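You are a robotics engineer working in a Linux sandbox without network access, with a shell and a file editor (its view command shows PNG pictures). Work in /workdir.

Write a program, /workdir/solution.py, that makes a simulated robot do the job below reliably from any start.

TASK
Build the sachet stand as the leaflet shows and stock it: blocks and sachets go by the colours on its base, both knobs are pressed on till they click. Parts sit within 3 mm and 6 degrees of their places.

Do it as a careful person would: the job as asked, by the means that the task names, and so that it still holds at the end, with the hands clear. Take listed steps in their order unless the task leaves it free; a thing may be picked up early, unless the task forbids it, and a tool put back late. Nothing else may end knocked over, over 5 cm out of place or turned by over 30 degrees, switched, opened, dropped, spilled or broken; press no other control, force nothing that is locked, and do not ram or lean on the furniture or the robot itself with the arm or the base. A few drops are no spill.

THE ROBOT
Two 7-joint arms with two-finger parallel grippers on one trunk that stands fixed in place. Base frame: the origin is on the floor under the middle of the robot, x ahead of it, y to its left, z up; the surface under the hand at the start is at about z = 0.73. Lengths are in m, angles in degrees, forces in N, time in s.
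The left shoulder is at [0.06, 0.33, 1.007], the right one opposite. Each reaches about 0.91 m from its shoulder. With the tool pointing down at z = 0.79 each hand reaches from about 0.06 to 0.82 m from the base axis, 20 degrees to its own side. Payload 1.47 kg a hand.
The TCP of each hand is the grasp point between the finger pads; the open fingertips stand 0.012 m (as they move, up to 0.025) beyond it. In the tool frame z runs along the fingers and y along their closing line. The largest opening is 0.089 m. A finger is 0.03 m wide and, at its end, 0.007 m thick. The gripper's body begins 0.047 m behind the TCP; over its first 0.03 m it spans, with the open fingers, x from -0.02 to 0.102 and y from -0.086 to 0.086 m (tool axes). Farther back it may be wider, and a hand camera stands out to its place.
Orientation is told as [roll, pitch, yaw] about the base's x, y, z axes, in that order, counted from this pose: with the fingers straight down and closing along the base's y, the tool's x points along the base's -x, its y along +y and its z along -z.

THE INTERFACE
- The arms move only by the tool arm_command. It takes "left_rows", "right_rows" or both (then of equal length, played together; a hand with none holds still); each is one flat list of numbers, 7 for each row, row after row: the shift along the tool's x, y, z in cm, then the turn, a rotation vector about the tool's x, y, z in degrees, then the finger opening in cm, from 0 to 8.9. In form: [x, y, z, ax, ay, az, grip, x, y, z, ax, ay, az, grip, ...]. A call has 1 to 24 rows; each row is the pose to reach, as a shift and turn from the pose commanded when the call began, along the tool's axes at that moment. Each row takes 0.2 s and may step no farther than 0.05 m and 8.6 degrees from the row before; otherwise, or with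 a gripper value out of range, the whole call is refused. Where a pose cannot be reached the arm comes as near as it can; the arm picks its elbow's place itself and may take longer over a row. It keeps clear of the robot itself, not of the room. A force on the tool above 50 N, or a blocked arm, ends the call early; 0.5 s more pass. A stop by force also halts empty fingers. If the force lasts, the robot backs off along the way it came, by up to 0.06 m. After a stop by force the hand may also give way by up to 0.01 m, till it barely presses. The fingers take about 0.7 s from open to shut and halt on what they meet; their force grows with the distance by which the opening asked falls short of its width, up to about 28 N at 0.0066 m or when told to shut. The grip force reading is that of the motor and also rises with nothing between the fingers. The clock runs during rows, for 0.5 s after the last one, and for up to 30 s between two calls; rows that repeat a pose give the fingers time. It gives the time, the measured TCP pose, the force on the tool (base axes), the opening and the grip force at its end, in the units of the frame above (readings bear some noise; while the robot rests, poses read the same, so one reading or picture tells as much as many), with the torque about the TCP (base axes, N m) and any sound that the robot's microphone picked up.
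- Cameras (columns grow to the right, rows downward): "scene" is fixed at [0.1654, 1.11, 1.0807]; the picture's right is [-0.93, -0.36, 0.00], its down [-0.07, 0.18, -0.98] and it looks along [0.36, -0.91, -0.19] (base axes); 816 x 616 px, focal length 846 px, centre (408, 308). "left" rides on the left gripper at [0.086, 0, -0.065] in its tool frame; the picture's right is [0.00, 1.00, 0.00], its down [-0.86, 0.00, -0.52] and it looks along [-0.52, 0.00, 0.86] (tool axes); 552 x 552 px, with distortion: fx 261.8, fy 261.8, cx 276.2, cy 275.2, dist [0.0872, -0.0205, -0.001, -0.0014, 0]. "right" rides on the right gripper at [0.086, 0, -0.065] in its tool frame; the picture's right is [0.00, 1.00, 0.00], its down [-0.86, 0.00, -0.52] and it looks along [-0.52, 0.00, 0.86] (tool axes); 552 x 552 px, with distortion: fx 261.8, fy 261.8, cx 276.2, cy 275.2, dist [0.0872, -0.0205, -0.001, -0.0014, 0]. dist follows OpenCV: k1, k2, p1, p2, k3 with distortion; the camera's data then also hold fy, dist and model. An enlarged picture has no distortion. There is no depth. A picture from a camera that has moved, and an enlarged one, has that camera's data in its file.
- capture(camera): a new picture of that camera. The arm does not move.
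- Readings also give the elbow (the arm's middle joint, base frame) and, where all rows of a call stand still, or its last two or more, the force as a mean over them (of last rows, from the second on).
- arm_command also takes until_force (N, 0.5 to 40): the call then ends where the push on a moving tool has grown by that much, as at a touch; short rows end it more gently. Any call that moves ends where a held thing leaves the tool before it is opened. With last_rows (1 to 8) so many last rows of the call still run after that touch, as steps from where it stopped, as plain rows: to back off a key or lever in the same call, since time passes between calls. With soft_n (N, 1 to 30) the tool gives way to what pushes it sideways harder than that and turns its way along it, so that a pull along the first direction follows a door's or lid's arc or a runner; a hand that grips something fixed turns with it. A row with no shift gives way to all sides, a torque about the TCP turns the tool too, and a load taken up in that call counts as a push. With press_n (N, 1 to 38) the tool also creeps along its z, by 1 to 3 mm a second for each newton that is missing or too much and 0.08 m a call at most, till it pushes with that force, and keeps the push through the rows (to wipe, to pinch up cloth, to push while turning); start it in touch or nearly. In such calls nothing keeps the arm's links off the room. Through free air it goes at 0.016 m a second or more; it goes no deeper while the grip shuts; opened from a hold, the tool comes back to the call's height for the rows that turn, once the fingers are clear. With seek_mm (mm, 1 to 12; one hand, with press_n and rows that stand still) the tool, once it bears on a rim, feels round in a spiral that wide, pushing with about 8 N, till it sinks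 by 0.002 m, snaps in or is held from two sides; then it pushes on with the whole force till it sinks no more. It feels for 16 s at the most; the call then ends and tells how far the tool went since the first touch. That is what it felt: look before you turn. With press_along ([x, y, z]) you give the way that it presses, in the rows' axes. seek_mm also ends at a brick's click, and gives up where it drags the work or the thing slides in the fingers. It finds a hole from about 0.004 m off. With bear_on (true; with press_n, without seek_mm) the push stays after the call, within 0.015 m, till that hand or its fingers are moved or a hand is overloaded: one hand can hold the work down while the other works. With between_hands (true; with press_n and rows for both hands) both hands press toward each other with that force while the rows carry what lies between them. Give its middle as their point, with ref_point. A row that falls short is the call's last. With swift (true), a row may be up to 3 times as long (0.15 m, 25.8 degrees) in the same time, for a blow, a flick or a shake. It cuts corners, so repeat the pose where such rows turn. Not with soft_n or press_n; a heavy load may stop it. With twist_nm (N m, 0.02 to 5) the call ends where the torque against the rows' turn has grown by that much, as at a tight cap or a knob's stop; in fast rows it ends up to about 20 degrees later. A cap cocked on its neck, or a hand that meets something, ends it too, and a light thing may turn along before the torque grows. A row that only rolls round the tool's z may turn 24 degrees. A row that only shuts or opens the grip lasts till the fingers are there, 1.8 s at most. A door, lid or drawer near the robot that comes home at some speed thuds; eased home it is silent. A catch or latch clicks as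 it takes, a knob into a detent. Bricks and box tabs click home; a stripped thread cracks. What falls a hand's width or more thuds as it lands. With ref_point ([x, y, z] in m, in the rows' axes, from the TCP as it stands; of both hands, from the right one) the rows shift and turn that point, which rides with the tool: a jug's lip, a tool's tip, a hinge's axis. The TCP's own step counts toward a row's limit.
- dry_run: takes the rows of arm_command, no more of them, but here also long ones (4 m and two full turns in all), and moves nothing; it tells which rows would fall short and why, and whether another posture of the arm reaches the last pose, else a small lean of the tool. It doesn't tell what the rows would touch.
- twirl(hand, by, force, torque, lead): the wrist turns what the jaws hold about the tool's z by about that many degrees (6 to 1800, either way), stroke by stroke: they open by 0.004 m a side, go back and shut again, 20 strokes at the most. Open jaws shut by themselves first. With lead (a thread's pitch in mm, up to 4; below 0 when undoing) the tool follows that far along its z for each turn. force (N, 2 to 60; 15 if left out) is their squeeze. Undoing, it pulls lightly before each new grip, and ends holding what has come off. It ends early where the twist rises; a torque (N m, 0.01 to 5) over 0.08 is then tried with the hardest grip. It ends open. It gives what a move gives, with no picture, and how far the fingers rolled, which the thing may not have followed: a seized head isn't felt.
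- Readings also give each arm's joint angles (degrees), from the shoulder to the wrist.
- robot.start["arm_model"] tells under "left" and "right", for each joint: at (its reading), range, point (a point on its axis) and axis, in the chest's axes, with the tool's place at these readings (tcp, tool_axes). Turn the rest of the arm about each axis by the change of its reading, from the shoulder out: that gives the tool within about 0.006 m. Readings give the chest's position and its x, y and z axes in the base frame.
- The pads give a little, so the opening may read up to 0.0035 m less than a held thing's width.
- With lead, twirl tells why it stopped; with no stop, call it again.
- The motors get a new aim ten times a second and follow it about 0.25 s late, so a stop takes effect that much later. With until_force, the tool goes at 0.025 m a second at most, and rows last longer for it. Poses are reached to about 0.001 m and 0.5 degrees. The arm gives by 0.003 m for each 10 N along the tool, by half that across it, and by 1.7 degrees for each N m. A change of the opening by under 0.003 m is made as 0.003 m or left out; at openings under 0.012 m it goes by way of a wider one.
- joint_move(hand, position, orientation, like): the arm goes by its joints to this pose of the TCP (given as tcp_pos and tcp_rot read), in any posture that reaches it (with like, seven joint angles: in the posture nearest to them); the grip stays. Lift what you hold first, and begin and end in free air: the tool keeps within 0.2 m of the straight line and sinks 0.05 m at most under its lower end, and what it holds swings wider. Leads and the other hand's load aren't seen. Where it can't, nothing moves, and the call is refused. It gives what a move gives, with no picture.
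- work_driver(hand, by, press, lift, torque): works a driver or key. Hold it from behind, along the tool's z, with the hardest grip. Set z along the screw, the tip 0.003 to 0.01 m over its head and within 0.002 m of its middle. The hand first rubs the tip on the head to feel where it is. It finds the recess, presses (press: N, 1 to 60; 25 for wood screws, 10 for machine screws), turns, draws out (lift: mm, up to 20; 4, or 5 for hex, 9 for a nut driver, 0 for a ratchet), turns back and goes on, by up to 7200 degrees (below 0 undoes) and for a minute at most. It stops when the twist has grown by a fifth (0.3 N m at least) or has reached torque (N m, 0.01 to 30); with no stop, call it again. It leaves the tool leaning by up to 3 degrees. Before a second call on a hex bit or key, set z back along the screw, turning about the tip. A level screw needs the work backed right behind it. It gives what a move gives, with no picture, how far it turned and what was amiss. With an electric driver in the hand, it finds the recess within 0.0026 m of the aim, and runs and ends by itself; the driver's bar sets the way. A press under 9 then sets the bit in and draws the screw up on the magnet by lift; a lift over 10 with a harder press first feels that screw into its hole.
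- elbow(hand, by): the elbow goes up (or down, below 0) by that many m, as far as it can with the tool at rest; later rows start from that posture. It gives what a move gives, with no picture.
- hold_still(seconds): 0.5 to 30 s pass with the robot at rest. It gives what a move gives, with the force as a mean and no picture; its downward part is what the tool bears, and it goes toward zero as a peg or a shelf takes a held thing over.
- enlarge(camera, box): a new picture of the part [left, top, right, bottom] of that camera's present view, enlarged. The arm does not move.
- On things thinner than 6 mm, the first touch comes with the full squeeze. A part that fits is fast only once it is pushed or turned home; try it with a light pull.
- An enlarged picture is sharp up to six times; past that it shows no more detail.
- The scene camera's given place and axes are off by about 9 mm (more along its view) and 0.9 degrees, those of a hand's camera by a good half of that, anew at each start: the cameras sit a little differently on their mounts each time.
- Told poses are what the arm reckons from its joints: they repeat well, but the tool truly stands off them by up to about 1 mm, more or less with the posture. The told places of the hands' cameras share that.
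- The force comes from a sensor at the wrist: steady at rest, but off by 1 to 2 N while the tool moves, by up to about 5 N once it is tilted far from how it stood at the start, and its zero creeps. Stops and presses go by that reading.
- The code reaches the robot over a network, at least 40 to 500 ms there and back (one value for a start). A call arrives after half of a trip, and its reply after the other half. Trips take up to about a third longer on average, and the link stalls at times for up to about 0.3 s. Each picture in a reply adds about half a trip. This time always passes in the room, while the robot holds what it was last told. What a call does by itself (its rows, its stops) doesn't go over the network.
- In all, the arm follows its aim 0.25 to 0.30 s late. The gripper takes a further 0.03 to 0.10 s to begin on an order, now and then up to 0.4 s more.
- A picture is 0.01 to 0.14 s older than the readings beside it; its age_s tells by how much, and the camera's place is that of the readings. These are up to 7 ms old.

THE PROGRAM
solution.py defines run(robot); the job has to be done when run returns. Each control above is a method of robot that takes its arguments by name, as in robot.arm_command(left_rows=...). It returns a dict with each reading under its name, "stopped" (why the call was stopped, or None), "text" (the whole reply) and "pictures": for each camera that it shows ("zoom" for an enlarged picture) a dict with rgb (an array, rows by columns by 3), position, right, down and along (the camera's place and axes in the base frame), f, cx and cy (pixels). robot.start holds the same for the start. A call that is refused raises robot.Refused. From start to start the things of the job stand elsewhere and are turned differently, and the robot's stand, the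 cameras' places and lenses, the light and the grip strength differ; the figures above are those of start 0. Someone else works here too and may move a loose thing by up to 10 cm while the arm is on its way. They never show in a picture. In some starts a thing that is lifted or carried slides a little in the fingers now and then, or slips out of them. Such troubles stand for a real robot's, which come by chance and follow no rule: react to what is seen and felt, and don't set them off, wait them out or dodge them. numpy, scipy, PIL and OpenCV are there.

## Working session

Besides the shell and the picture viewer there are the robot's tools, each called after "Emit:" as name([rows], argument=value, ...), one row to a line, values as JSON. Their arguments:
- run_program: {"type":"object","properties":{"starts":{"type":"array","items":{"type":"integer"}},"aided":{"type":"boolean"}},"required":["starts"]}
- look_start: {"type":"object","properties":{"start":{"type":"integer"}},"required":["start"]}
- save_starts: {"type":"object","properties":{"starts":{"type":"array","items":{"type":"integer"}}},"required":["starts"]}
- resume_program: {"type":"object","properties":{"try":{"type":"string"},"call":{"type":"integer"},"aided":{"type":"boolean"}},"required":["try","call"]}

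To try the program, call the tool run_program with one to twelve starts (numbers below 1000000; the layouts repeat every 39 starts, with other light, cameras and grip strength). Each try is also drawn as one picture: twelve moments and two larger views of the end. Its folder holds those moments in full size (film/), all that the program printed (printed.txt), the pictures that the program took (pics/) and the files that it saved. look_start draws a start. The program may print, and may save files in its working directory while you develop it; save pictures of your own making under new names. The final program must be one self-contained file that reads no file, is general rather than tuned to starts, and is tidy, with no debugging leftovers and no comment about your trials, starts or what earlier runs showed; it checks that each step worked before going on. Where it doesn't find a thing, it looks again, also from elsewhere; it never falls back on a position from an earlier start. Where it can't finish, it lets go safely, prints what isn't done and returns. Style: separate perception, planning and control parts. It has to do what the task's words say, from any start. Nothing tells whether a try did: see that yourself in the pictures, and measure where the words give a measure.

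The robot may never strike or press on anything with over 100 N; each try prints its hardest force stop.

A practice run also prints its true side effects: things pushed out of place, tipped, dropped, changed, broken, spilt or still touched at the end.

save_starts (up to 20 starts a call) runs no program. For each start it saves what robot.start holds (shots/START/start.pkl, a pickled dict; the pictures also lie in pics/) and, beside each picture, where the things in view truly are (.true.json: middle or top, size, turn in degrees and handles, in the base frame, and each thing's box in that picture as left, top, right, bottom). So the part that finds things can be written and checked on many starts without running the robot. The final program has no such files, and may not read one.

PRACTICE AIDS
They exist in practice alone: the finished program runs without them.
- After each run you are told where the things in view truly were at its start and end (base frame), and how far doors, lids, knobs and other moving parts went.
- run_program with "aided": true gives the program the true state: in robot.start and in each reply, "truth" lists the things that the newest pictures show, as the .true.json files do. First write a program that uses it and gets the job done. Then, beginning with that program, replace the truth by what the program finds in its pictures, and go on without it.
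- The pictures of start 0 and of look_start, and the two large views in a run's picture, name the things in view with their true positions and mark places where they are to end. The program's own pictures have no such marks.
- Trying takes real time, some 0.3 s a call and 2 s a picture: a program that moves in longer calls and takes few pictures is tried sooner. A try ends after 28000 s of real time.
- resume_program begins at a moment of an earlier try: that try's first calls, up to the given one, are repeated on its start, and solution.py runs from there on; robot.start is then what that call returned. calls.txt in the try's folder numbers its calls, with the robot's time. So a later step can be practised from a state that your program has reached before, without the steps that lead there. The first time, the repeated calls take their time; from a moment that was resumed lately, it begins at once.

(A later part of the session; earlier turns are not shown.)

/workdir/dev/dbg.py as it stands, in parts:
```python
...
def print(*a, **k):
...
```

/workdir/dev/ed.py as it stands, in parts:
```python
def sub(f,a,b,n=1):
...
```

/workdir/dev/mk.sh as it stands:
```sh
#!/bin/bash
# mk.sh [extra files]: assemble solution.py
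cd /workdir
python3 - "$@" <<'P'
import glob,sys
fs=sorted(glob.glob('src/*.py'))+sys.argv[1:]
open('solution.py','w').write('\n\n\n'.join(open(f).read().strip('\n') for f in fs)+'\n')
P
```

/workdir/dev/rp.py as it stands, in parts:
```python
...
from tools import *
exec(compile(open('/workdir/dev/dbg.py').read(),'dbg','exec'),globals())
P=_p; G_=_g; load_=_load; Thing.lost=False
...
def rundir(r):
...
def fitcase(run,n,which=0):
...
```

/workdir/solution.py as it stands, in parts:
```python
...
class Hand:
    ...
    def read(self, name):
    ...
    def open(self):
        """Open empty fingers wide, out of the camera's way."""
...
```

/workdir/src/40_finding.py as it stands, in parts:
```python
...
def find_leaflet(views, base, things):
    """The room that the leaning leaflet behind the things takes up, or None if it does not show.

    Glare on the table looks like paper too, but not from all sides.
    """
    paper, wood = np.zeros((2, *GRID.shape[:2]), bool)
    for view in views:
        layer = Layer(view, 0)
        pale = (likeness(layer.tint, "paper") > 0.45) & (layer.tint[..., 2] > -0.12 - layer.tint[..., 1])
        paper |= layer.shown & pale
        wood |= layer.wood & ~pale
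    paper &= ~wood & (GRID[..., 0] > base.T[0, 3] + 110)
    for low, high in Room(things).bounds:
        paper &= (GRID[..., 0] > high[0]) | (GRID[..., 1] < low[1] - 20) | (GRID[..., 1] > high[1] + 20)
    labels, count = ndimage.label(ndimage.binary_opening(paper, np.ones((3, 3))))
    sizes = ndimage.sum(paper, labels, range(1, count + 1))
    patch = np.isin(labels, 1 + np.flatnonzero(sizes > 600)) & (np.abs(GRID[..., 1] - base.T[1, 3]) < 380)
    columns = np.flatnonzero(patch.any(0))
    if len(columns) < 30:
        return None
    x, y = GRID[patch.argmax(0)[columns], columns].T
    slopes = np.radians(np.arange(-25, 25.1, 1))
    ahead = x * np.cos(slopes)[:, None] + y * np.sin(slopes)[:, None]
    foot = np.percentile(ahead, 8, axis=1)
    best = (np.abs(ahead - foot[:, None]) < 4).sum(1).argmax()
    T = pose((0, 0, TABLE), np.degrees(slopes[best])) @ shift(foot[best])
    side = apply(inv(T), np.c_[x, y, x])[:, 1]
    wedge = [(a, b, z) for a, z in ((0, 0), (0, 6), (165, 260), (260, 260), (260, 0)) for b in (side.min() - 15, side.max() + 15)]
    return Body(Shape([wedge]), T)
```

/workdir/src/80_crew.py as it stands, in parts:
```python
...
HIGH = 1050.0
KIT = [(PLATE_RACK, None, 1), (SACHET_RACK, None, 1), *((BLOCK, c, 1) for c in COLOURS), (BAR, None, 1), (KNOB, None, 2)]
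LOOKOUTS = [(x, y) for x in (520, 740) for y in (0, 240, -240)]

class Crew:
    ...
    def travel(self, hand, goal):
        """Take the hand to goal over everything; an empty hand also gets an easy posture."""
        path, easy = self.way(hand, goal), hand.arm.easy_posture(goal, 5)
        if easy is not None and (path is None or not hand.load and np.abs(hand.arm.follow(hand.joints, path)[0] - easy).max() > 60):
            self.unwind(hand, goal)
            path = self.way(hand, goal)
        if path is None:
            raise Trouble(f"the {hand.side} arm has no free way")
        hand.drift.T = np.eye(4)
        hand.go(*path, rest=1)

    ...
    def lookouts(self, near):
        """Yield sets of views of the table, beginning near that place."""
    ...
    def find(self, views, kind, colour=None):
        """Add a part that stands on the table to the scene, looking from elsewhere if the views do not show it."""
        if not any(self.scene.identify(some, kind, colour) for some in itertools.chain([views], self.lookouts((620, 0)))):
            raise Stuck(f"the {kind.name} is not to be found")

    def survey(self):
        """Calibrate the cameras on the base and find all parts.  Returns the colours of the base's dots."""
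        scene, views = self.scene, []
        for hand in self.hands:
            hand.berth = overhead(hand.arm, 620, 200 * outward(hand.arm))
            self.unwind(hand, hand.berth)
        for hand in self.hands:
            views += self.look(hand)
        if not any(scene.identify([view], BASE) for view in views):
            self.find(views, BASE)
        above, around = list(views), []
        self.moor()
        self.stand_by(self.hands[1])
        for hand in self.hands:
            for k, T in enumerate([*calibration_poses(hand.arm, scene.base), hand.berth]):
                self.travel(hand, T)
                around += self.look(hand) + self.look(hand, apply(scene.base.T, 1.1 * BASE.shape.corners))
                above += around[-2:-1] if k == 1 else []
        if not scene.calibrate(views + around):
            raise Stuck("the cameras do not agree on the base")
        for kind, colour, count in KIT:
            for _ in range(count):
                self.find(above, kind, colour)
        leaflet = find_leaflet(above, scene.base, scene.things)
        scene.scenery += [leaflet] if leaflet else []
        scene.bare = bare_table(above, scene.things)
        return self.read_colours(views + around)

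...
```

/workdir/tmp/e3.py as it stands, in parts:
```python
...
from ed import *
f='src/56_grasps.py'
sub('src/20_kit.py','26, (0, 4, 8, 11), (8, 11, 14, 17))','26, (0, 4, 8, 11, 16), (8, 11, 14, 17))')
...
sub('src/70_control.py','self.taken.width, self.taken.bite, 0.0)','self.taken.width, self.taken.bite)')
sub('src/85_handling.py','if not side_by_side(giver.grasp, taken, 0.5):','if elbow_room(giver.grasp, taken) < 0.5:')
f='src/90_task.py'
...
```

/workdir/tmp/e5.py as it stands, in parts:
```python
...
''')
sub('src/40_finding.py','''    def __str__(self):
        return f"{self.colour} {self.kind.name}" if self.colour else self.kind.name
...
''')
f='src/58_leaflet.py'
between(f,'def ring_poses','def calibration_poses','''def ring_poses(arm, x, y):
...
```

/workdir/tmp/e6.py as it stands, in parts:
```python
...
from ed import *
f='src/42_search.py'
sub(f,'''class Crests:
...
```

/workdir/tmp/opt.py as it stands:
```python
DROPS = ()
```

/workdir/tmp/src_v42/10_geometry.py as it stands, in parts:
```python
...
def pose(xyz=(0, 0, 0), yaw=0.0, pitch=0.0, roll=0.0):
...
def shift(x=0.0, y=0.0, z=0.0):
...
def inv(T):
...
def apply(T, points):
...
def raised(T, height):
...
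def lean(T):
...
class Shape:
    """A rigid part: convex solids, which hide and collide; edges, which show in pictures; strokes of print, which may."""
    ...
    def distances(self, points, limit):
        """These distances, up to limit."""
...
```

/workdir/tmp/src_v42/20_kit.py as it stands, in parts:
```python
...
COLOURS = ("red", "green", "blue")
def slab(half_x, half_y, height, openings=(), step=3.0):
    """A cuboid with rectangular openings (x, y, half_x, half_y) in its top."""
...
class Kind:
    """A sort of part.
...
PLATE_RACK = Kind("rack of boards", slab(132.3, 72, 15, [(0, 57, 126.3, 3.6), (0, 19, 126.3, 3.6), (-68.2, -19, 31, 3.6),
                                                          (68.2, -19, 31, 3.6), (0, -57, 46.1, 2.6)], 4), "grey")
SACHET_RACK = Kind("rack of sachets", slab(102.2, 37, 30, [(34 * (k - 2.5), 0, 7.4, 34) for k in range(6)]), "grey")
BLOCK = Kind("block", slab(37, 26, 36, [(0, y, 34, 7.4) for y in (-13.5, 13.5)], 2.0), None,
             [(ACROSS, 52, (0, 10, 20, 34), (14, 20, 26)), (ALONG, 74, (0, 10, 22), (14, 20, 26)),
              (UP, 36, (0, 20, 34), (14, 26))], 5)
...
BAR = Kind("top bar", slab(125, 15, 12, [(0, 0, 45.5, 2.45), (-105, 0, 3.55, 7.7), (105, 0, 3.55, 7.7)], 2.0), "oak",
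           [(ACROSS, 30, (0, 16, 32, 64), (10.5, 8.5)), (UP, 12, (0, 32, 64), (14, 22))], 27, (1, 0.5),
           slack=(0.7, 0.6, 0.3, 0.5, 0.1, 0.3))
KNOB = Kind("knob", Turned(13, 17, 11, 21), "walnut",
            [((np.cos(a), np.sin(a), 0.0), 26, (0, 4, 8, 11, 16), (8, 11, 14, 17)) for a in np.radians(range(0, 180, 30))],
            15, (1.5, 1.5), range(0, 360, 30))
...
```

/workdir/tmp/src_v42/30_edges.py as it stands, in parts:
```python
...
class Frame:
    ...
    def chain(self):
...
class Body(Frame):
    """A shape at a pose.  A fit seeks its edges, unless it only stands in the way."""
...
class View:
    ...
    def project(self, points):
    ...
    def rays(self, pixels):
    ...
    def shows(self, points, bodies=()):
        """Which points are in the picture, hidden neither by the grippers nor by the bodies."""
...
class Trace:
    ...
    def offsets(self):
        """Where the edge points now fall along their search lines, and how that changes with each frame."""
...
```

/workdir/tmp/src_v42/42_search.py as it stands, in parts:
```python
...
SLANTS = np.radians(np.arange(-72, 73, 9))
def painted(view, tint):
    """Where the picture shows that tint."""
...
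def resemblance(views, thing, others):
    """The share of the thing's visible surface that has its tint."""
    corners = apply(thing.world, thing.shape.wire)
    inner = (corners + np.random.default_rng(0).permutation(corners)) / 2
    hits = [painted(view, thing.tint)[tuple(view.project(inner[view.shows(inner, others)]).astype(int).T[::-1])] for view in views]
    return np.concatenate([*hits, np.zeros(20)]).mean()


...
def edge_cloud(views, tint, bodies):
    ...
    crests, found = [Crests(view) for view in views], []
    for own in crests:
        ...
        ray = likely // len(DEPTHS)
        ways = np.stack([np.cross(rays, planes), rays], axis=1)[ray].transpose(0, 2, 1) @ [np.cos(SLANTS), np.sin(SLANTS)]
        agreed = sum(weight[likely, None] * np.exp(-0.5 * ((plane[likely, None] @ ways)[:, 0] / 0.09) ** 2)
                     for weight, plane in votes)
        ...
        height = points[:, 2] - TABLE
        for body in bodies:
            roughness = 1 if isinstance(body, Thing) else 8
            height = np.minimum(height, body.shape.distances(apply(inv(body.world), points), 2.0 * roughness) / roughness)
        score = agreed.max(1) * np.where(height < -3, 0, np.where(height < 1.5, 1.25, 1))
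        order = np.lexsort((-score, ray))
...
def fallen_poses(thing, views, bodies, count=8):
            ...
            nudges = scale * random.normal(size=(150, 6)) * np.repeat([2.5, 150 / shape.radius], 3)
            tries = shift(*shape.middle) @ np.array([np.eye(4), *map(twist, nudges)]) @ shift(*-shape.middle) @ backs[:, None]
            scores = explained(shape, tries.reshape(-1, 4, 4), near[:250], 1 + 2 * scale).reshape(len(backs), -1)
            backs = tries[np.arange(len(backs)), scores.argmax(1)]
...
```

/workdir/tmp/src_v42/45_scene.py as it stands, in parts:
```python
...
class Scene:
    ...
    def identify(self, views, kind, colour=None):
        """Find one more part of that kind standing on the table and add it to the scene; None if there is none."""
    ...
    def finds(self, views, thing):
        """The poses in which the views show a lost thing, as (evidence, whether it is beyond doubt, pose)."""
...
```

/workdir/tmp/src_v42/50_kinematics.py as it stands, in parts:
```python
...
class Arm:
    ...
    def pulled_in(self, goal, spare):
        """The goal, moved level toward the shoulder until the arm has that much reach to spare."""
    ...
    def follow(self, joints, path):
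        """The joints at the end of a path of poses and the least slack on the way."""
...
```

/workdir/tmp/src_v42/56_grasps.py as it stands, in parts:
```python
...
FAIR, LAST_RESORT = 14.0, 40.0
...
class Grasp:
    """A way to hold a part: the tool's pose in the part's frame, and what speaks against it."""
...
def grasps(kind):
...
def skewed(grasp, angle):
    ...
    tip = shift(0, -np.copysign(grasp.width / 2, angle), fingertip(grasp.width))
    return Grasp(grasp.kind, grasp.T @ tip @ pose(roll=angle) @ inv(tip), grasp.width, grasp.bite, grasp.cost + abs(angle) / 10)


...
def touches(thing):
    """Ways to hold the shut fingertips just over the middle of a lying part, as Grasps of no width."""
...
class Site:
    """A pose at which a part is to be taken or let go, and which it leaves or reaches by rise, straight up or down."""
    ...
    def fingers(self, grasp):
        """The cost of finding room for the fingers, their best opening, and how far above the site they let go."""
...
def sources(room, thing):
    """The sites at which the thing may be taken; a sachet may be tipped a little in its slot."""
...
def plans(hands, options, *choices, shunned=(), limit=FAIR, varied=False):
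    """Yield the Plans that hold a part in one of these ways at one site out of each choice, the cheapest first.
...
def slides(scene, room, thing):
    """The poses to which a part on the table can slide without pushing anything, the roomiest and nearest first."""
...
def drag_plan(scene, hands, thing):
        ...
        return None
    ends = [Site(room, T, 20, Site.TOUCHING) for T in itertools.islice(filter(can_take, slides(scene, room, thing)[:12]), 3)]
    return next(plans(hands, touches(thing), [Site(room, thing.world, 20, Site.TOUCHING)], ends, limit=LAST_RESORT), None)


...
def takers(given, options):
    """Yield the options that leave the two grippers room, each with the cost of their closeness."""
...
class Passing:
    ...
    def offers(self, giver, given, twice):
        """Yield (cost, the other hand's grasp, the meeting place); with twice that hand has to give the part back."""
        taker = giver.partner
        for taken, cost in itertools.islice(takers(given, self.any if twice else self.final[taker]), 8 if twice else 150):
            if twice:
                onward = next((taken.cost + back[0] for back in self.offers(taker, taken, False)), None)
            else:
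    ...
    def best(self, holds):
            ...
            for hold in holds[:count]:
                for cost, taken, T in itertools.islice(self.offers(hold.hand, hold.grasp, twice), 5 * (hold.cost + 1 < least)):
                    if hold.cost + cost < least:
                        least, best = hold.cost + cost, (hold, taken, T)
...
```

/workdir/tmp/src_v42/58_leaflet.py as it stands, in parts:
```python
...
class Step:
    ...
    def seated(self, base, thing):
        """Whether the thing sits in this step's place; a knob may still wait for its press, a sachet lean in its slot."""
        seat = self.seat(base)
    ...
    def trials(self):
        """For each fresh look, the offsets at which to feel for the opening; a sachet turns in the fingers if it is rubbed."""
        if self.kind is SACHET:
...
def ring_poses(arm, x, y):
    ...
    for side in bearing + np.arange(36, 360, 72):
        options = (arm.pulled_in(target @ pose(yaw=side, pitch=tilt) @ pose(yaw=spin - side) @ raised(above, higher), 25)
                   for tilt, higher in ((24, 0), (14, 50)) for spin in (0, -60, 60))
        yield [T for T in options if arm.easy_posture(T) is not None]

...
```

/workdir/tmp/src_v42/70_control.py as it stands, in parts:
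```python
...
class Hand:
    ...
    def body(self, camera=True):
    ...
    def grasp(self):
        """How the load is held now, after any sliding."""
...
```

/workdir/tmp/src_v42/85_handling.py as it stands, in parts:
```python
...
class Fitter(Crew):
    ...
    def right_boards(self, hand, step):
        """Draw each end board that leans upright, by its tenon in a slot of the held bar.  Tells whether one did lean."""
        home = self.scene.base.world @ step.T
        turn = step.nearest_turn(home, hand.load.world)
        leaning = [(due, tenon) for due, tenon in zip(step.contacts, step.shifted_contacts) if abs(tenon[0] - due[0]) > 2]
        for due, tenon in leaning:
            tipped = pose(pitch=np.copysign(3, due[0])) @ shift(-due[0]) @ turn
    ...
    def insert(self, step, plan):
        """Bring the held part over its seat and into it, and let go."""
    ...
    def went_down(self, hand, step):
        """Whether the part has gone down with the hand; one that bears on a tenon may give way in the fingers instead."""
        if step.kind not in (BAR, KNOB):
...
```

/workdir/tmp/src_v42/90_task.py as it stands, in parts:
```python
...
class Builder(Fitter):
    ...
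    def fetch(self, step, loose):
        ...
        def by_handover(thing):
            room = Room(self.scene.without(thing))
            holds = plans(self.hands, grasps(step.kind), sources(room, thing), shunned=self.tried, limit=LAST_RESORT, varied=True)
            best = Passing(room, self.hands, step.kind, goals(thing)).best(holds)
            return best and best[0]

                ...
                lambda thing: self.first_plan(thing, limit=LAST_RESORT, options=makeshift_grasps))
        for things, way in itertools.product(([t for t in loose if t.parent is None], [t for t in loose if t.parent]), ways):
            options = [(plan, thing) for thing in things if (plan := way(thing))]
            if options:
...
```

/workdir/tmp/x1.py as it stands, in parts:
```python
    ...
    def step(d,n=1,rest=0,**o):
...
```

```bash
cd /workdir; cat dev/ed.py; sed -n 116,202p src/10_geometry.py; sed -n 100,135p src/20_kit.py
```

```text
def sub(f,a,b,n=1):
    f='/workdir/'+(f if '/' in f else f'src/{f}.py'); s=open(f).read(); assert s.count(a)>=1,(f,a)
    if n==1: assert s.count(a)==1,(f,a,s.count(a))
    open(f,'w').write(s.replace(a,b))
def between(f,a,b,new):
    """replace from a (inclusive) up to b (exclusive; None: to the end)"""
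    f='/workdir/'+(f if '/' in f else f'src/{f}.py'); s=open(f).read(); assert s.count(a)==1,(f,a,s.count(a)); i=s.index(a); j=len(s) if b is None else s.index(b,i+1)
    open(f,'w').write(s[:i]+new+s[j:])


class Shape:
    """A rigid part: convex solids, which hide and collide; edges, which show in pictures; strokes of print, which may."""

    def __init__(self, solids, edges=(), step=3.0, strokes=()):
        hulls = [ConvexHull(np.asarray(s, float)) for s in solids]
        faces = [np.unique(h.equations.round(6), axis=0) for h in hulls]
        most = max(len(f) for f in faces)
        self.planes = np.array([f[np.arange(most) % len(f)] for f in faces])
        self.corners = np.vstack([h.points[h.vertices] for h in hulls])
        self.low, self.high = self.corners.min(0), self.corners.max(0)
        self.middle, self.radius = (self.low + self.high) / 2, np.linalg.norm(self.high - self.low) / 2
        self.wire = np.vstack([self.corners, sample([e for h in hulls for e in creases(h)], 5.0)[0]])
        self.points, self.tangents = sample(edges, step)
        self.drawn = sample([*edges, *strokes], step)

    def outline(self, eye):
        """Edge points and their directions as seen from eye (all in the part's frame)."""
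        return self.points, self.tangents

    def heights(self, points):
        return (points @ self.planes[..., :3].reshape(-1, 3).T).reshape(-1, *self.planes.shape[:2]) + self.planes[..., 3]

    def distance(self, points):
        """How far points lie outside the part (at least); negative inside."""
        return self.heights(points).max(2).min(1)

    def near(self, points, limit):
        return ((points > self.low - limit) & (points < self.high + limit)).all(1)

    def distances(self, points, limit):
        """These distances, up to limit."""
        out, near = np.full(len(points), limit), self.near(points, limit)
        out[near] = np.minimum(self.distance(points[near]), limit)
        return out

    def nearest(self, points, limit):
        """The least of these distances, or limit if that is less."""
        near = self.near(points, limit)
        return min(limit, self.distance(points[near]).min()) if near.any() else limit

    def hides(self, points, eye, margin):
        """Which points the part, grown by margin, hides from eye."""
        off_line = np.linalg.norm(np.cross(unit(points - eye), self.middle - eye), axis=1)
        hidden = off_line < self.radius + 2 * abs(margin)
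        a = self.heights(points[hidden]) - margin
        slope = self.heights(eye[None]) - margin - a
        t = -a / np.where(np.abs(slope) < 1e-9, 1e-9, slope)
        enter = np.where(slope <= -1e-9, t, 0.0).max(2).clip(0, None)
        leave = np.where(slope > -1e-9, t, 1.0).min(2).clip(None, 1)
        hidden[hidden] = (leave > enter).any(1)
        return hidden


class Turned(Shape):
    """A cylinder with a bevelled top; where its sides show depends on the eye."""

    def __init__(self, radius, shoulder, crown, height):
        rings = [(radius, 0), (radius, shoulder), (crown, height)]
        super().__init__([np.vstack([circle(0, 0, r, z, 24) for r, z in rings])],
                         loop(circle(0, 0, radius, 0, 48)) + loop(circle(0, 0, crown, height, 48)))
        self.girth, self.levels = radius, np.linspace(1, shoulder - 1, 12)

    def outline(self, eye):
        towards = np.arctan2(eye[1], eye[0])
        aside = np.arccos(self.girth / max(np.hypot(*eye[:2]), self.girth))
        sides = [(self.girth * np.cos(a), self.girth * np.sin(a), z)
                 for a in (towards - aside, towards + aside) for z in self.levels]
        return np.vstack([self.points, sides]), np.vstack([self.tangents, np.tile(UP, (len(sides), 1))])


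class Printed(Shape):
    """A pouch whose strokes of print show on the face that is turned to the eye."""

    def __init__(self, solids, edges, step, strokes):
        super().__init__(solids, edges, step, strokes)
        self.strokes = sample(strokes, step)

    def outline(self, eye):
        points, tangents = self.strokes
        rays = unit(eye - points)
        steepness = rays[:, 1] * np.sign(points[:, 1])
        facing = steepness > 0.35
        # Along the line of sight to the front of the solid, which is thicker than the pouch and would hide them.
        forward = points[facing] + rays[facing] * ((self.high[1] - np.abs(points[facing, 1])) / steepness[facing])[:, None]
        return np.vstack([self.points, forward]), np.vstack([self.tangents, tangents[facing]])

POCKETS = (-66, 0, 66)
POCKET_FLOOR = 11.0
ALONG, ACROSS = (1.0, 0.0, 0.0), (0.0, 1.0, 0.0)

BASE = Kind("base", slab(125, 56, 16, [(x, 0, 26.75, 37.75) for x in POCKETS]
                         + [(x, 0, 3.4, 30.4) for x in (-105, 105)]), "walnut")
PLATE_RACK = Kind("rack of boards", slab(132.3, 72, 15, [(0, 57, 126.3, 3.6), (0, 19, 126.3, 3.6), (-68.2, -19, 31, 3.6),
                                                          (68.2, -19, 31, 3.6), (0, -57, 46.1, 2.6)], 4), "grey")
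SACHET_RACK = Kind("rack of sachets", slab(102.2, 37, 30, [(34 * (k - 2.5), 0, 7.4, 34) for k in range(6)]), "grey")
BLOCK = Kind("block", slab(37, 26, 36, [(0, y, 34, 7.4) for y in (-13.5, 13.5)], 2.0), None,
             [(ACROSS, 52, (0, 10, 20, 34), (14, 20, 26)), (ALONG, 74, (0, 10, 22), (14, 20, 26)),
              (UP, 36, (0, 20, 34), (14, 26))], 5)
SACHET = Kind("sachet", sachet_shape(), None,
              [(ACROSS, 6.4, (0, 12, 24), (23, 28)), (ALONG, 65, (0, 12, 24), (3.5, 7, 12)),
               (UP, 82, (0, 16), (3.5, 7, 12))], 32, (1.5, 0),
              marks=list(itertools.product((-21, -18, 18, 21), (-4.5, 4.5), (47, 50, 53))))
BOARD = Kind("end board", board_shape(), "oak",
             [(ACROSS, 6, (0, 12, 24, 36), (30, 40, 52)), (ALONG, 14, (0, 5, 10), (3.5, 5, 9, 14)),
              (UP, 50, (51, 58), (3.5, 5, 9), 35)], 10, (0.3, 1),
             slack=(0.3, 0.3, 0.1, 0.6, 0.1, 0.4))
RAIL = Kind("side rail", rail_shape(), "oak",
            [(ACROSS, 6, (0, 33), (9, 14)), (ACROSS, 6, range(72, 128, 4), (16, 24, 32)),
             (UP, 40, (0, 25, 50, 80), (3.5, 5, 9, 14))], 50)
BAR = Kind("top bar", slab(125, 15, 12, [(0, 0, 45.5, 2.45), (-105, 0, 3.55, 7.7), (105, 0, 3.55, 7.7)], 2.0), "oak",
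           [(ACROSS, 30, (0, 16, 32, 64), (10.5, 8.5)), (UP, 12, (0, 32, 64), (14, 22))], 27, (1, 0.5),
           slack=(0.7, 0.6, 0.3, 0.5, 0.1, 0.3))
KNOB = Kind("knob", Turned(13, 17, 11, 21), "walnut",
            [((np.cos(a), np.sin(a), 0.0), 26, (0, 4, 8, 11, 16), (8, 11, 14, 17)) for a in np.radians(range(0, 180, 30))],
            15, (1.5, 1.5), range(0, 360, 30))
SIGN = Kind("sign", sign_shape(), "black",
            [(ACROSS, 4, (0, 12, 24, 36), (18, 26)), (UP, 47, (0, 14, 28), (3, 7, 12))], 8, (0.3, 1),
            marks=list(itertools.product(range(-22, 23, 2), (-2.5, 2.5), (35, 38))))

PLATE_SLOTS = [(SIGN, shift(0, -57, 5)), (BOARD, shift(-68, -19, 5)), (BOARD, shift(68, -19, 5)),
               (RAIL, shift(0, 19, 5)), (RAIL, shift(0, 57, 5))]
```

```bash
cd /workdir; cat > tmp/e.py <<'E'
import sys; sys.path.insert(0,'/workdir/dev')
from ed import *
sub('10_geometry','"""A rigid part: convex solids, which hide and collide; edges, which show in pictures; strokes of print, which may."""',
 '"""A rigid part: convex solids that hide and collide, edges that show in pictures, and strokes of print."""')
sub('10_geometry','''        return (points @ self.planes[..., :3].reshape(-1, 3).T).reshape(-1, *self.planes.shape[:2]) + self.planes[..., 3]
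''','''        normals, offsets = self.planes[..., :3].reshape(-1, 3), self.planes[..., 3]
        return (points @ normals.T).reshape(-1, *offsets.shape) + offsets
''')
sub('10_geometry','''        forward = points[facing] + rays[facing] * ((self.high[1] - np.abs(points[facing, 1])) / steepness[facing])[:, None]
''','''        depth = (self.high[1] - np.abs(points[facing, 1])) / steepness[facing]
        forward = points[facing] + rays[facing] * depth[:, None]
''')
sub('20_kit','''PLATE_RACK = Kind("rack of boards", slab(132.3, 72, 15, [(0, 57, 126.3, 3.6), (0, 19, 126.3, 3.6), (-68.2, -19, 31, 3.6),
                                                          (68.2, -19, 31, 3.6), (0, -57, 46.1, 2.6)], 4), "grey")
''','''PLATE_RACK = Kind("rack of boards",
                  slab(132.3, 72, 15, [(0, 57, 126.3, 3.6), (0, 19, 126.3, 3.6), (-68.2, -19, 31, 3.6),
                                       (68.2, -19, 31, 3.6), (0, -57, 46.1, 2.6)], 4), "grey")
''')
sub('20_kit','''            [((np.cos(a), np.sin(a), 0.0), 26, (0, 4, 8, 11, 16), (8, 11, 14, 17)) for a in np.radians(range(0, 180, 30))],
            15, (1.5, 1.5), range(0, 360, 30))''','''            [((np.cos(a), np.sin(a), 0.0), 26, (0, 4, 8, 11, 16), (8, 11, 14, 17))
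             for a in np.radians(range(0, 180, 30))], 15, (1.5, 1.5), range(0, 360, 30))''')
sub('40_finding','''    wedge = [(a, b, z) for a, z in ((0, 0), (0, 6), (165, 260), (260, 260), (260, 0)) for b in (side.min() - 15, side.max() + 15)]
    return Body(Shape([wedge]), T)''','''    profile, ends = ((0, 0), (0, 6), (165, 260), (260, 260), (260, 0)), (side.min() - 15, side.max() + 15)
    return Body(Shape([[(back, end, z) for back, z in profile for end in ends]]), T)''')
sub('42_search','''    hits = [painted(view, thing.tint)[tuple(view.project(inner[view.shows(inner, others)]).astype(int).T[::-1])] for view in views]
    return np.concatenate([*hits, np.zeros(20)]).mean()''','''    hits = [np.zeros(20)]
    for view in views:
        column, row = view.project(inner[view.shows(inner, others)]).astype(int).T
        hits.append(painted(view, thing.tint)[row, column])
    return np.concatenate(hits).mean()''')
sub('42_search','''        ways = np.stack([np.cross(rays, planes), rays], axis=1)[ray].transpose(0, 2, 1) @ [np.cos(SLANTS), np.sin(SLANTS)]
''','''        ways = np.dstack([np.cross(rays, planes), rays])[ray] @ [np.cos(SLANTS), np.sin(SLANTS)]
''')
sub('42_search','''            roughness = 1 if isinstance(body, Thing) else 8
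            height = np.minimum(height, body.shape.distances(apply(inv(body.world), points), 2.0 * roughness) / roughness)
''','''            roughness, local = 1 if isinstance(body, Thing) else 8, apply(inv(body.world), points)
            height = np.minimum(height, body.shape.distances(local, 2.0 * roughness) / roughness)
''')
sub('42_search','''            tries = shift(*shape.middle) @ np.array([np.eye(4), *map(twist, nudges)]) @ shift(*-shape.middle) @ backs[:, None]
''','''            moves = shift(*shape.middle) @ np.array([np.eye(4), *map(twist, nudges)]) @ shift(*-shape.middle)
            tries = moves @ backs[:, None]
''')
sub('56_grasps','''    return Grasp(grasp.kind, grasp.T @ tip @ pose(roll=angle) @ inv(tip), grasp.width, grasp.bite, grasp.cost + abs(angle) / 10)
''','''    T = grasp.T @ tip @ pose(roll=angle) @ inv(tip)
    return Grasp(grasp.kind, T, grasp.width, grasp.bite, grasp.cost + abs(angle) / 10)
''')
sub('56_grasps','''    ends = [Site(room, T, 20, Site.TOUCHING) for T in itertools.islice(filter(can_take, slides(scene, room, thing)[:12]), 3)]
    return next(plans(hands, touches(thing), [Site(room, thing.world, 20, Site.TOUCHING)], ends, limit=LAST_RESORT), None)
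''','''    places = itertools.islice(filter(can_take, slides(scene, room, thing)[:12]), 3)
    start, *ends = (Site(room, T, 20, Site.TOUCHING) for T in (thing.world, *places))
    return next(plans(hands, touches(thing), [start], ends, limit=LAST_RESORT), None)
''')
sub('56_grasps','''        taker = giver.partner
        for taken, cost in itertools.islice(takers(given, self.any if twice else self.final[taker]), 8 if twice else 150):
''','''        taker = giver.partner
        options, count = (self.any, 8) if twice else (self.final[taker], 150)
        for taken, cost in itertools.islice(takers(given, options), count):
''')
sub('56_grasps','''                for cost, taken, T in itertools.islice(self.offers(hold.hand, hold.grasp, twice), 5 * (hold.cost + 1 < least)):
''','''                offers = self.offers(hold.hand, hold.grasp, twice) if hold.cost + 1 < least else ()
                for cost, taken, T in itertools.islice(offers, 5):
''')
sub('58_leaflet','''"""Whether the thing sits in this step's place; a knob may still wait for its press, a sachet lean in its slot."""''',
 '''"""Whether the thing sits in this step's place; a knob may still wait for its press, and a sachet lean."""''')
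sub('58_leaflet','''"""For each fresh look, the offsets at which to feel for the opening; a sachet turns in the fingers if it is rubbed."""''',
 '''"""For each fresh look, the offsets at which to feel for the opening; a sachet must not be rubbed about."""''')
sub('58_leaflet','''        options = (arm.pulled_in(target @ pose(yaw=side, pitch=tilt) @ pose(yaw=spin - side) @ raised(above, higher), 25)
                   for tilt, higher in ((24, 0), (14, 50)) for spin in (0, -60, 60))
''','''        options = (arm.pulled_in(target @ pose(yaw=side, pitch=tilt) @ pose(yaw=spin - side) @ raised(above, up), 25)
                   for tilt, up in ((24, 0), (14, 50)) for spin in (0, -60, 60))
''')
sub('80_crew','''KIT = [(PLATE_RACK, None, 1), (SACHET_RACK, None, 1), *((BLOCK, c, 1) for c in COLOURS), (BAR, None, 1), (KNOB, None, 2)]
''','''KIT = [(PLATE_RACK,), (SACHET_RACK,), *((BLOCK, colour) for colour in COLOURS), (BAR,), (KNOB,), (KNOB,)]
''')
sub('80_crew','''        for kind, colour, count in KIT:
            for _ in range(count):
                self.find(above, kind, colour)
''','''        for part in KIT:
            self.find(above, *part)
''')
sub('80_crew','''        if easy is not None and (path is None or not hand.load and np.abs(hand.arm.follow(hand.joints, path)[0] - easy).max() > 60):
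''','''        if easy is not None and (
                path is None or not hand.load and np.abs(hand.arm.follow(hand.joints, path)[0] - easy).max() > 60):
''')
sub('80_crew','''        if not any(self.scene.identify(some, kind, colour) for some in itertools.chain([views], self.lookouts((620, 0)))):
''','''        looks = itertools.chain([views], self.lookouts((620, 0)))
        if not any(self.scene.identify(some, kind, colour) for some in looks):
''')
sub('85_handling','"""Draw each end board that leans upright, by its tenon in a slot of the held bar.  Tells whether one did lean."""',
 '"""Draw each leaning end board upright by its tenon, in a slot of the held bar.  Tells whether one leant."""')
sub('85_handling','''        leaning = [(due, tenon) for due, tenon in zip(step.contacts, step.shifted_contacts) if abs(tenon[0] - due[0]) > 2]
''','''        tenons = zip(step.contacts, step.shifted_contacts)
        leaning = [(due, tenon) for due, tenon in tenons if abs(tenon[0] - due[0]) > 2]
''')
sub('85_handling','"""Whether the part has gone down with the hand; one that bears on a tenon may give way in the fingers instead."""',
 '"""Whether the part has gone down with the hand; one that bears on a tenon may give way in the fingers."""')
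sub('90_task','''            holds = plans(self.hands, grasps(step.kind), sources(room, thing), shunned=self.tried, limit=LAST_RESORT, varied=True)
''','''            holds = plans(self.hands, grasps(step.kind), sources(room, thing),
                          shunned=self.tried, limit=LAST_RESORT, varied=True)
''')
sub('90_task','''        for things, way in itertools.product(([t for t in loose if t.parent is None], [t for t in loose if t.parent]), ways):
''','''        lying, racked = [t for t in loose if t.parent is None], [t for t in loose if t.parent]
        for things, way in itertools.product((lying, racked), ways):
''')
E
./py tmp/e.py; awk 'length>120 {print FILENAME":"FNR": "$0}' src/*.py; cat > tmp/a.py <<'E'
import sys; sys.path.insert(0,'/workdir/dev')
from rp import *
for run in ('043_start64','043_start69'):
  for f in sorted(glob.glob(rundir(run)+'/fits/*finds.pkl'))[:2]:
    n=int(f.split('_')[-2]); sc,views,a,k,name=fitcase(run,n); r=sc.finds(views,*a,**k); print(n,name,[('%d'%e,u,P(T)) for e,u,T in sorted(r,key=lambda f:-f[0])[:1]])
E
./py tmp/a.py; grep finds runs/043_start64/log.txt runs/043_start69/log.txt | cut -c1-160
```

```text
312 finds [('612', True, '(544.7 263.4 733.6 | -90.5 -0.3 0.4)')]
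338 finds [('794', False, '(494.3 292.0 732.9 | -90.2 0.5 -0.2)')]
220 finds [('1161', True, '(529.6 -334.8 734.5 | -2.1 -1.9 90.2)')]
336 finds [('1083', True, '(543.9 248.2 734.7 | 0.4 -0.2 0.1)')]
runs/043_start64/log.txt:   fit_312_finds 18.9s  ['612 True (544.7 263.4 733.6 | -90.5 -0.3 0.4)', '355 False (544.9 263.6 740.9 | 0.5 -138.9 -113.8)']
runs/043_start64/log.txt:   fit_338_finds 22.4s  ['794 False (494.3 292.0 732.9 | -90.2 0.5 -0.2)']
runs/043_start64/log.txt:   fit_355_finds 23.0s  ['816 True (494.2 292.1 732.9 | -89.2 0.3 -0.4)', '776 True (494.2 292.1 733.1 | -89.8 0.3 -0.3)']
runs/043_start64/log.txt:   fit_459_finds 14.0s  ['2498 True (410.1 -48.5 729.7 | 1.8 1.7 89.7)', '2492 True (410.1 -48.5 729.7 | 1.9 1.7 89.7)']
runs/043_start69/log.txt:   fit_220_finds 29.6s  ['1161 True (529.6 -334.8 734.5 | -2.1 -1.9 90.2)', '803 True (529.6 -334.8 742.5 | -2.8 -2.5 90.1)']
runs/043_start69/log.txt:   fit_336_finds 14.9s  ['1083 True (543.9 248.2 734.7 | 0.4 -0.2 0.1)', '859 True (540.7 247.6 734.7 | -0.5 -0.2 0.1)']
runs/043_start69/log.txt:   fit_488_finds 15.8s  ['272 True (663.7 5.1 742.1 | 122.6 4.5 -124.7)', '243 True (663.7 4.3 741.2 | 123.3 4.8 -127.3)']
```

```bash
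cd /workdir; for s in 63 69 73; do echo "=== $s"; grep -n -B7 -A6 "turned in the fingers\|not where it was\|no free way" runs/043_start$s/log.txt | cut -c1-210 | sed -e 's/^[0-9]*[-:] *//' | head -44; done
```

```text
=== 63
at (543.6 398.2 734.1 | -0.0 0.3 0.2) in parent (0.5 57.5 5.0 | 0.1 0.1 -0.1)
#324 612s l [577.7 399.  791.2] F [0.4, 0.1, -0.1] w 0.024  
#325 shut w 6.0 f 25.8 F [0.2 0.1 0. ]
#326 616s l [578.1 399.3 845.2] F [0.3, 0.1, -0.8] w 0.006  
-- #326 616s insert left tilt 0 open/drop (13, 3) cost 2.3 (0.2s)
fit_331_measure 3.6s base:387/0.84 end_board:698/0.84 end_board:242/0.84 side_rail:446/0.86 side_rail:605/0.90 red_block:71/0.92 green_block:42/0.69 blue_block:153/0.82 True
miss (3.4 2.1 67.7 | 0.7 -7.6 0.2) hold (-0.5 -1.1 4.5 | 0.5 7.5 -0.1) drift (-1.3 -0.8 -0.4 | 0.1 -0.0 0.0) (1.0 0.1 -1.1 | -0.0 0.0 0.0) base (550.5 100.4 730.0 | -0.0 0.0 84.3)
the side rail has turned in the fingers
-- #331 624s insert left tilt 7 open/drop (18, 0) cost 1.9 (0.1s)
fit_336_measure 5.4s base:439/0.87 end_board:520/0.79 end_board:371/0.88 side_rail:436/0.88 side_rail:759/0.91 red_block:81/0.75 green_block:73/0.74 blue_block:35/0.97 True
miss (3.2 -4.1 76.0 | -1.8 -0.4 0.1) hold (0.0 -1.0 4.1 | -1.4 7.7 -0.0) drift (0.8 1.5 -0.3 | -0.0 0.0 -0.1) (0.9 0.6 -1.3 | -0.1 0.0 0.0) base (550.0 100.9 730.0 | -0.0 0.0 84.3)
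#337 641s l [596.5 132.  861.6] F [0.0, 0.1, -0.4] w 0.006  
fit_343_measure 8.1s base:610/0.85 end_board:605/0.81 end_board:567/0.89 side_rail:532/0.81 side_rail:634/0.95 red_block:20/0.95 green_block:64/0.84 blue_block:19/0.89 True
miss (-0.3 0.0 55.1 | 0.8 0.3 0.2) hold (0.1 -1.1 4.3 | -0.9 7.6 -0.1) drift (0.7 1.5 -0.5 | -0.0 0.0 -0.0) (0.9 0.8 -1.1 | -0.0 0.0 -0.0) base (549.9 100.8 730.0 | -0.0 0.0 84.3)
=== 69
at (576.7 -33.6 745.2 | 2.4 0.3 8.5) in parent (14.0 -0.2 15.2 | 2.0 -1.7 -89.9)
fitted: red sachet
== #197 398s green sachet right tilt 0 w6 bite 28 at (0 0 79) z(-0.00 0.00 -1.00) open 24 cost 0.8 sites 2 (0.2s)
fit_200_locate 0.5s rack_of_sachets:378/0.88 green_sachet:179/0.56 True
at (528.2 -333.4 736.7 | 2.5 2.7 89.6) in parent (-17.5 0.9 4.0 | 2.6 2.7 89.5)
fit_202_locate 0.5s rack_of_sachets:377/0.84 green_sachet:179/0.44 False
at (528.2 -333.4 736.7 | 2.5 2.7 89.6) in parent (-17.5 0.9 4.0 | 2.6 2.7 89.5)
the green sachet is not where it was
-- #202 411s search green sachet from [ 530.59 -333.33  777.64] (0.0s)
fit_220_finds 29.6s  ['1161 True (529.6 -334.8 734.5 | -2.1 -1.9 90.2)', '803 True (529.6 -334.8 742.5 | -2.8 -2.5 90.1)']
== #220 438s green sachet right tilt 0 w6 bite 28 at (0 0 79) z(-0.00 0.00 -1.00) open 24 cost 0.8 sites 2 (0.1s)
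fit_222_locate 0.2s rack_of_sachets:380/0.93 green_sachet:176/1.00 True
at (528.4 -334.9 734.8 | -2.1 -1.9 90.3) in parent (-17.0 0.1 2.0 | -2.1 -1.8 90.2)
fit_224_locate 0.2s rack_of_sachets:382/0.92 green_sachet:174/0.97 True
-
#316 628s l [574.7 248.1 787.6] F [-0.7, 0.8, -0.3] w 0.024  
#317 shut w 6.0 f 26.9 F [-0.7  0.6 -0.5]
#318 632s l [574.4 248.  813.3] F [-0.7, 0.5, -0.2] w 0.0 STOP 6 (left hand): the held thing left the tool; the commanded pose is now the measured o 
the side rail slipped out of the fingers
-- #318 632s search side rail from [543.82 247.05 779.98] (0.0s)
fit_336_finds 14.9s  ['1083 True (543.9 248.2 734.7 | 0.4 -0.2 0.1)', '859 True (540.7 247.6 734.7 | -0.5 -0.2 0.1)']
== #336 657s side rail left tilt 5 w6 bite 14 at (-30 0 52) z(-0.09 0.00 -1.00) open 24 cost 6.5 sites 2 (11.8s)
the left arm has no free way
== #338 675s side rail left tilt 5 w6 bite 14 at (30 0 52) z(0.09 -0.00 -1.00) open 24 cost 6.7 sites 2 (2.8s)
fit_341_locate 0.1s side_rail:230/1.00 True
at (544.0 247.7 734.8 | 0.4 -0.2 0.1) in parent 
fit_343_locate 0.1s side_rail:171/1.00 True
at (544.2 247.7 734.8 | 0.4 -0.2 0.1) in parent 
#344 694s l [575.4 247.7 788.3] F [-0.9, 0.6, -0.3] w 0.0237  
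=== 73
at (550.2 -195.2 883.8 | 0.3 0.4 -33.8) in parent (-105.0 0.3 153.8 | 0.6 0.1 -120.1)
fitted: knob
== #408 664s knob left tilt 15 w26 bite 14 at (5 -3 32) z(0.22 -0.13 -0.97) open 44 cost 3.7 sites 2 (1.4s)
fit_415_locate 0.1s knob:96/0.88 True
at (700.8 1.0 730.0 | 0.0 0.0 -0.1) in parent 
fit_417_locate 0.1s knob:97/0.01 False
at (700.8 1.0 730.0 | 0.0 0.0 -0.1) in parent 
the knob is not where it was
-- #417 683s search knob from [700.79   0.95 740.48] (0.0s)
fit_435_finds 23.6s  ['234 True (735.3 79.2 729.7 | 0.6 -3.6 0.0)', '234 True (735.3 79.4 729.7 | 1.1 -3.4 -0.1)']
== #435 701s knob left tilt 15 w26 bite 14 at (5 -0 32) z(0.26 -0.00 -0.97) open 44 cost 3.8 sites 2 (2.2s)
fit_437_locate 0.0s knob:95/0.98 True
at (734.0 78.8 730.0 | -0.0 0.0 3.8) in parent 
fit_439_locate 0.0s knob:96/0.92 True
```

```bash
cd /workdir; dev/mk.sh dev/dbg.py tmp/opt.py; ./py -c "import ast;ast.parse(open('solution.py').read())"; cp -r src tmp/src_v44
```

```text
(no output)
```

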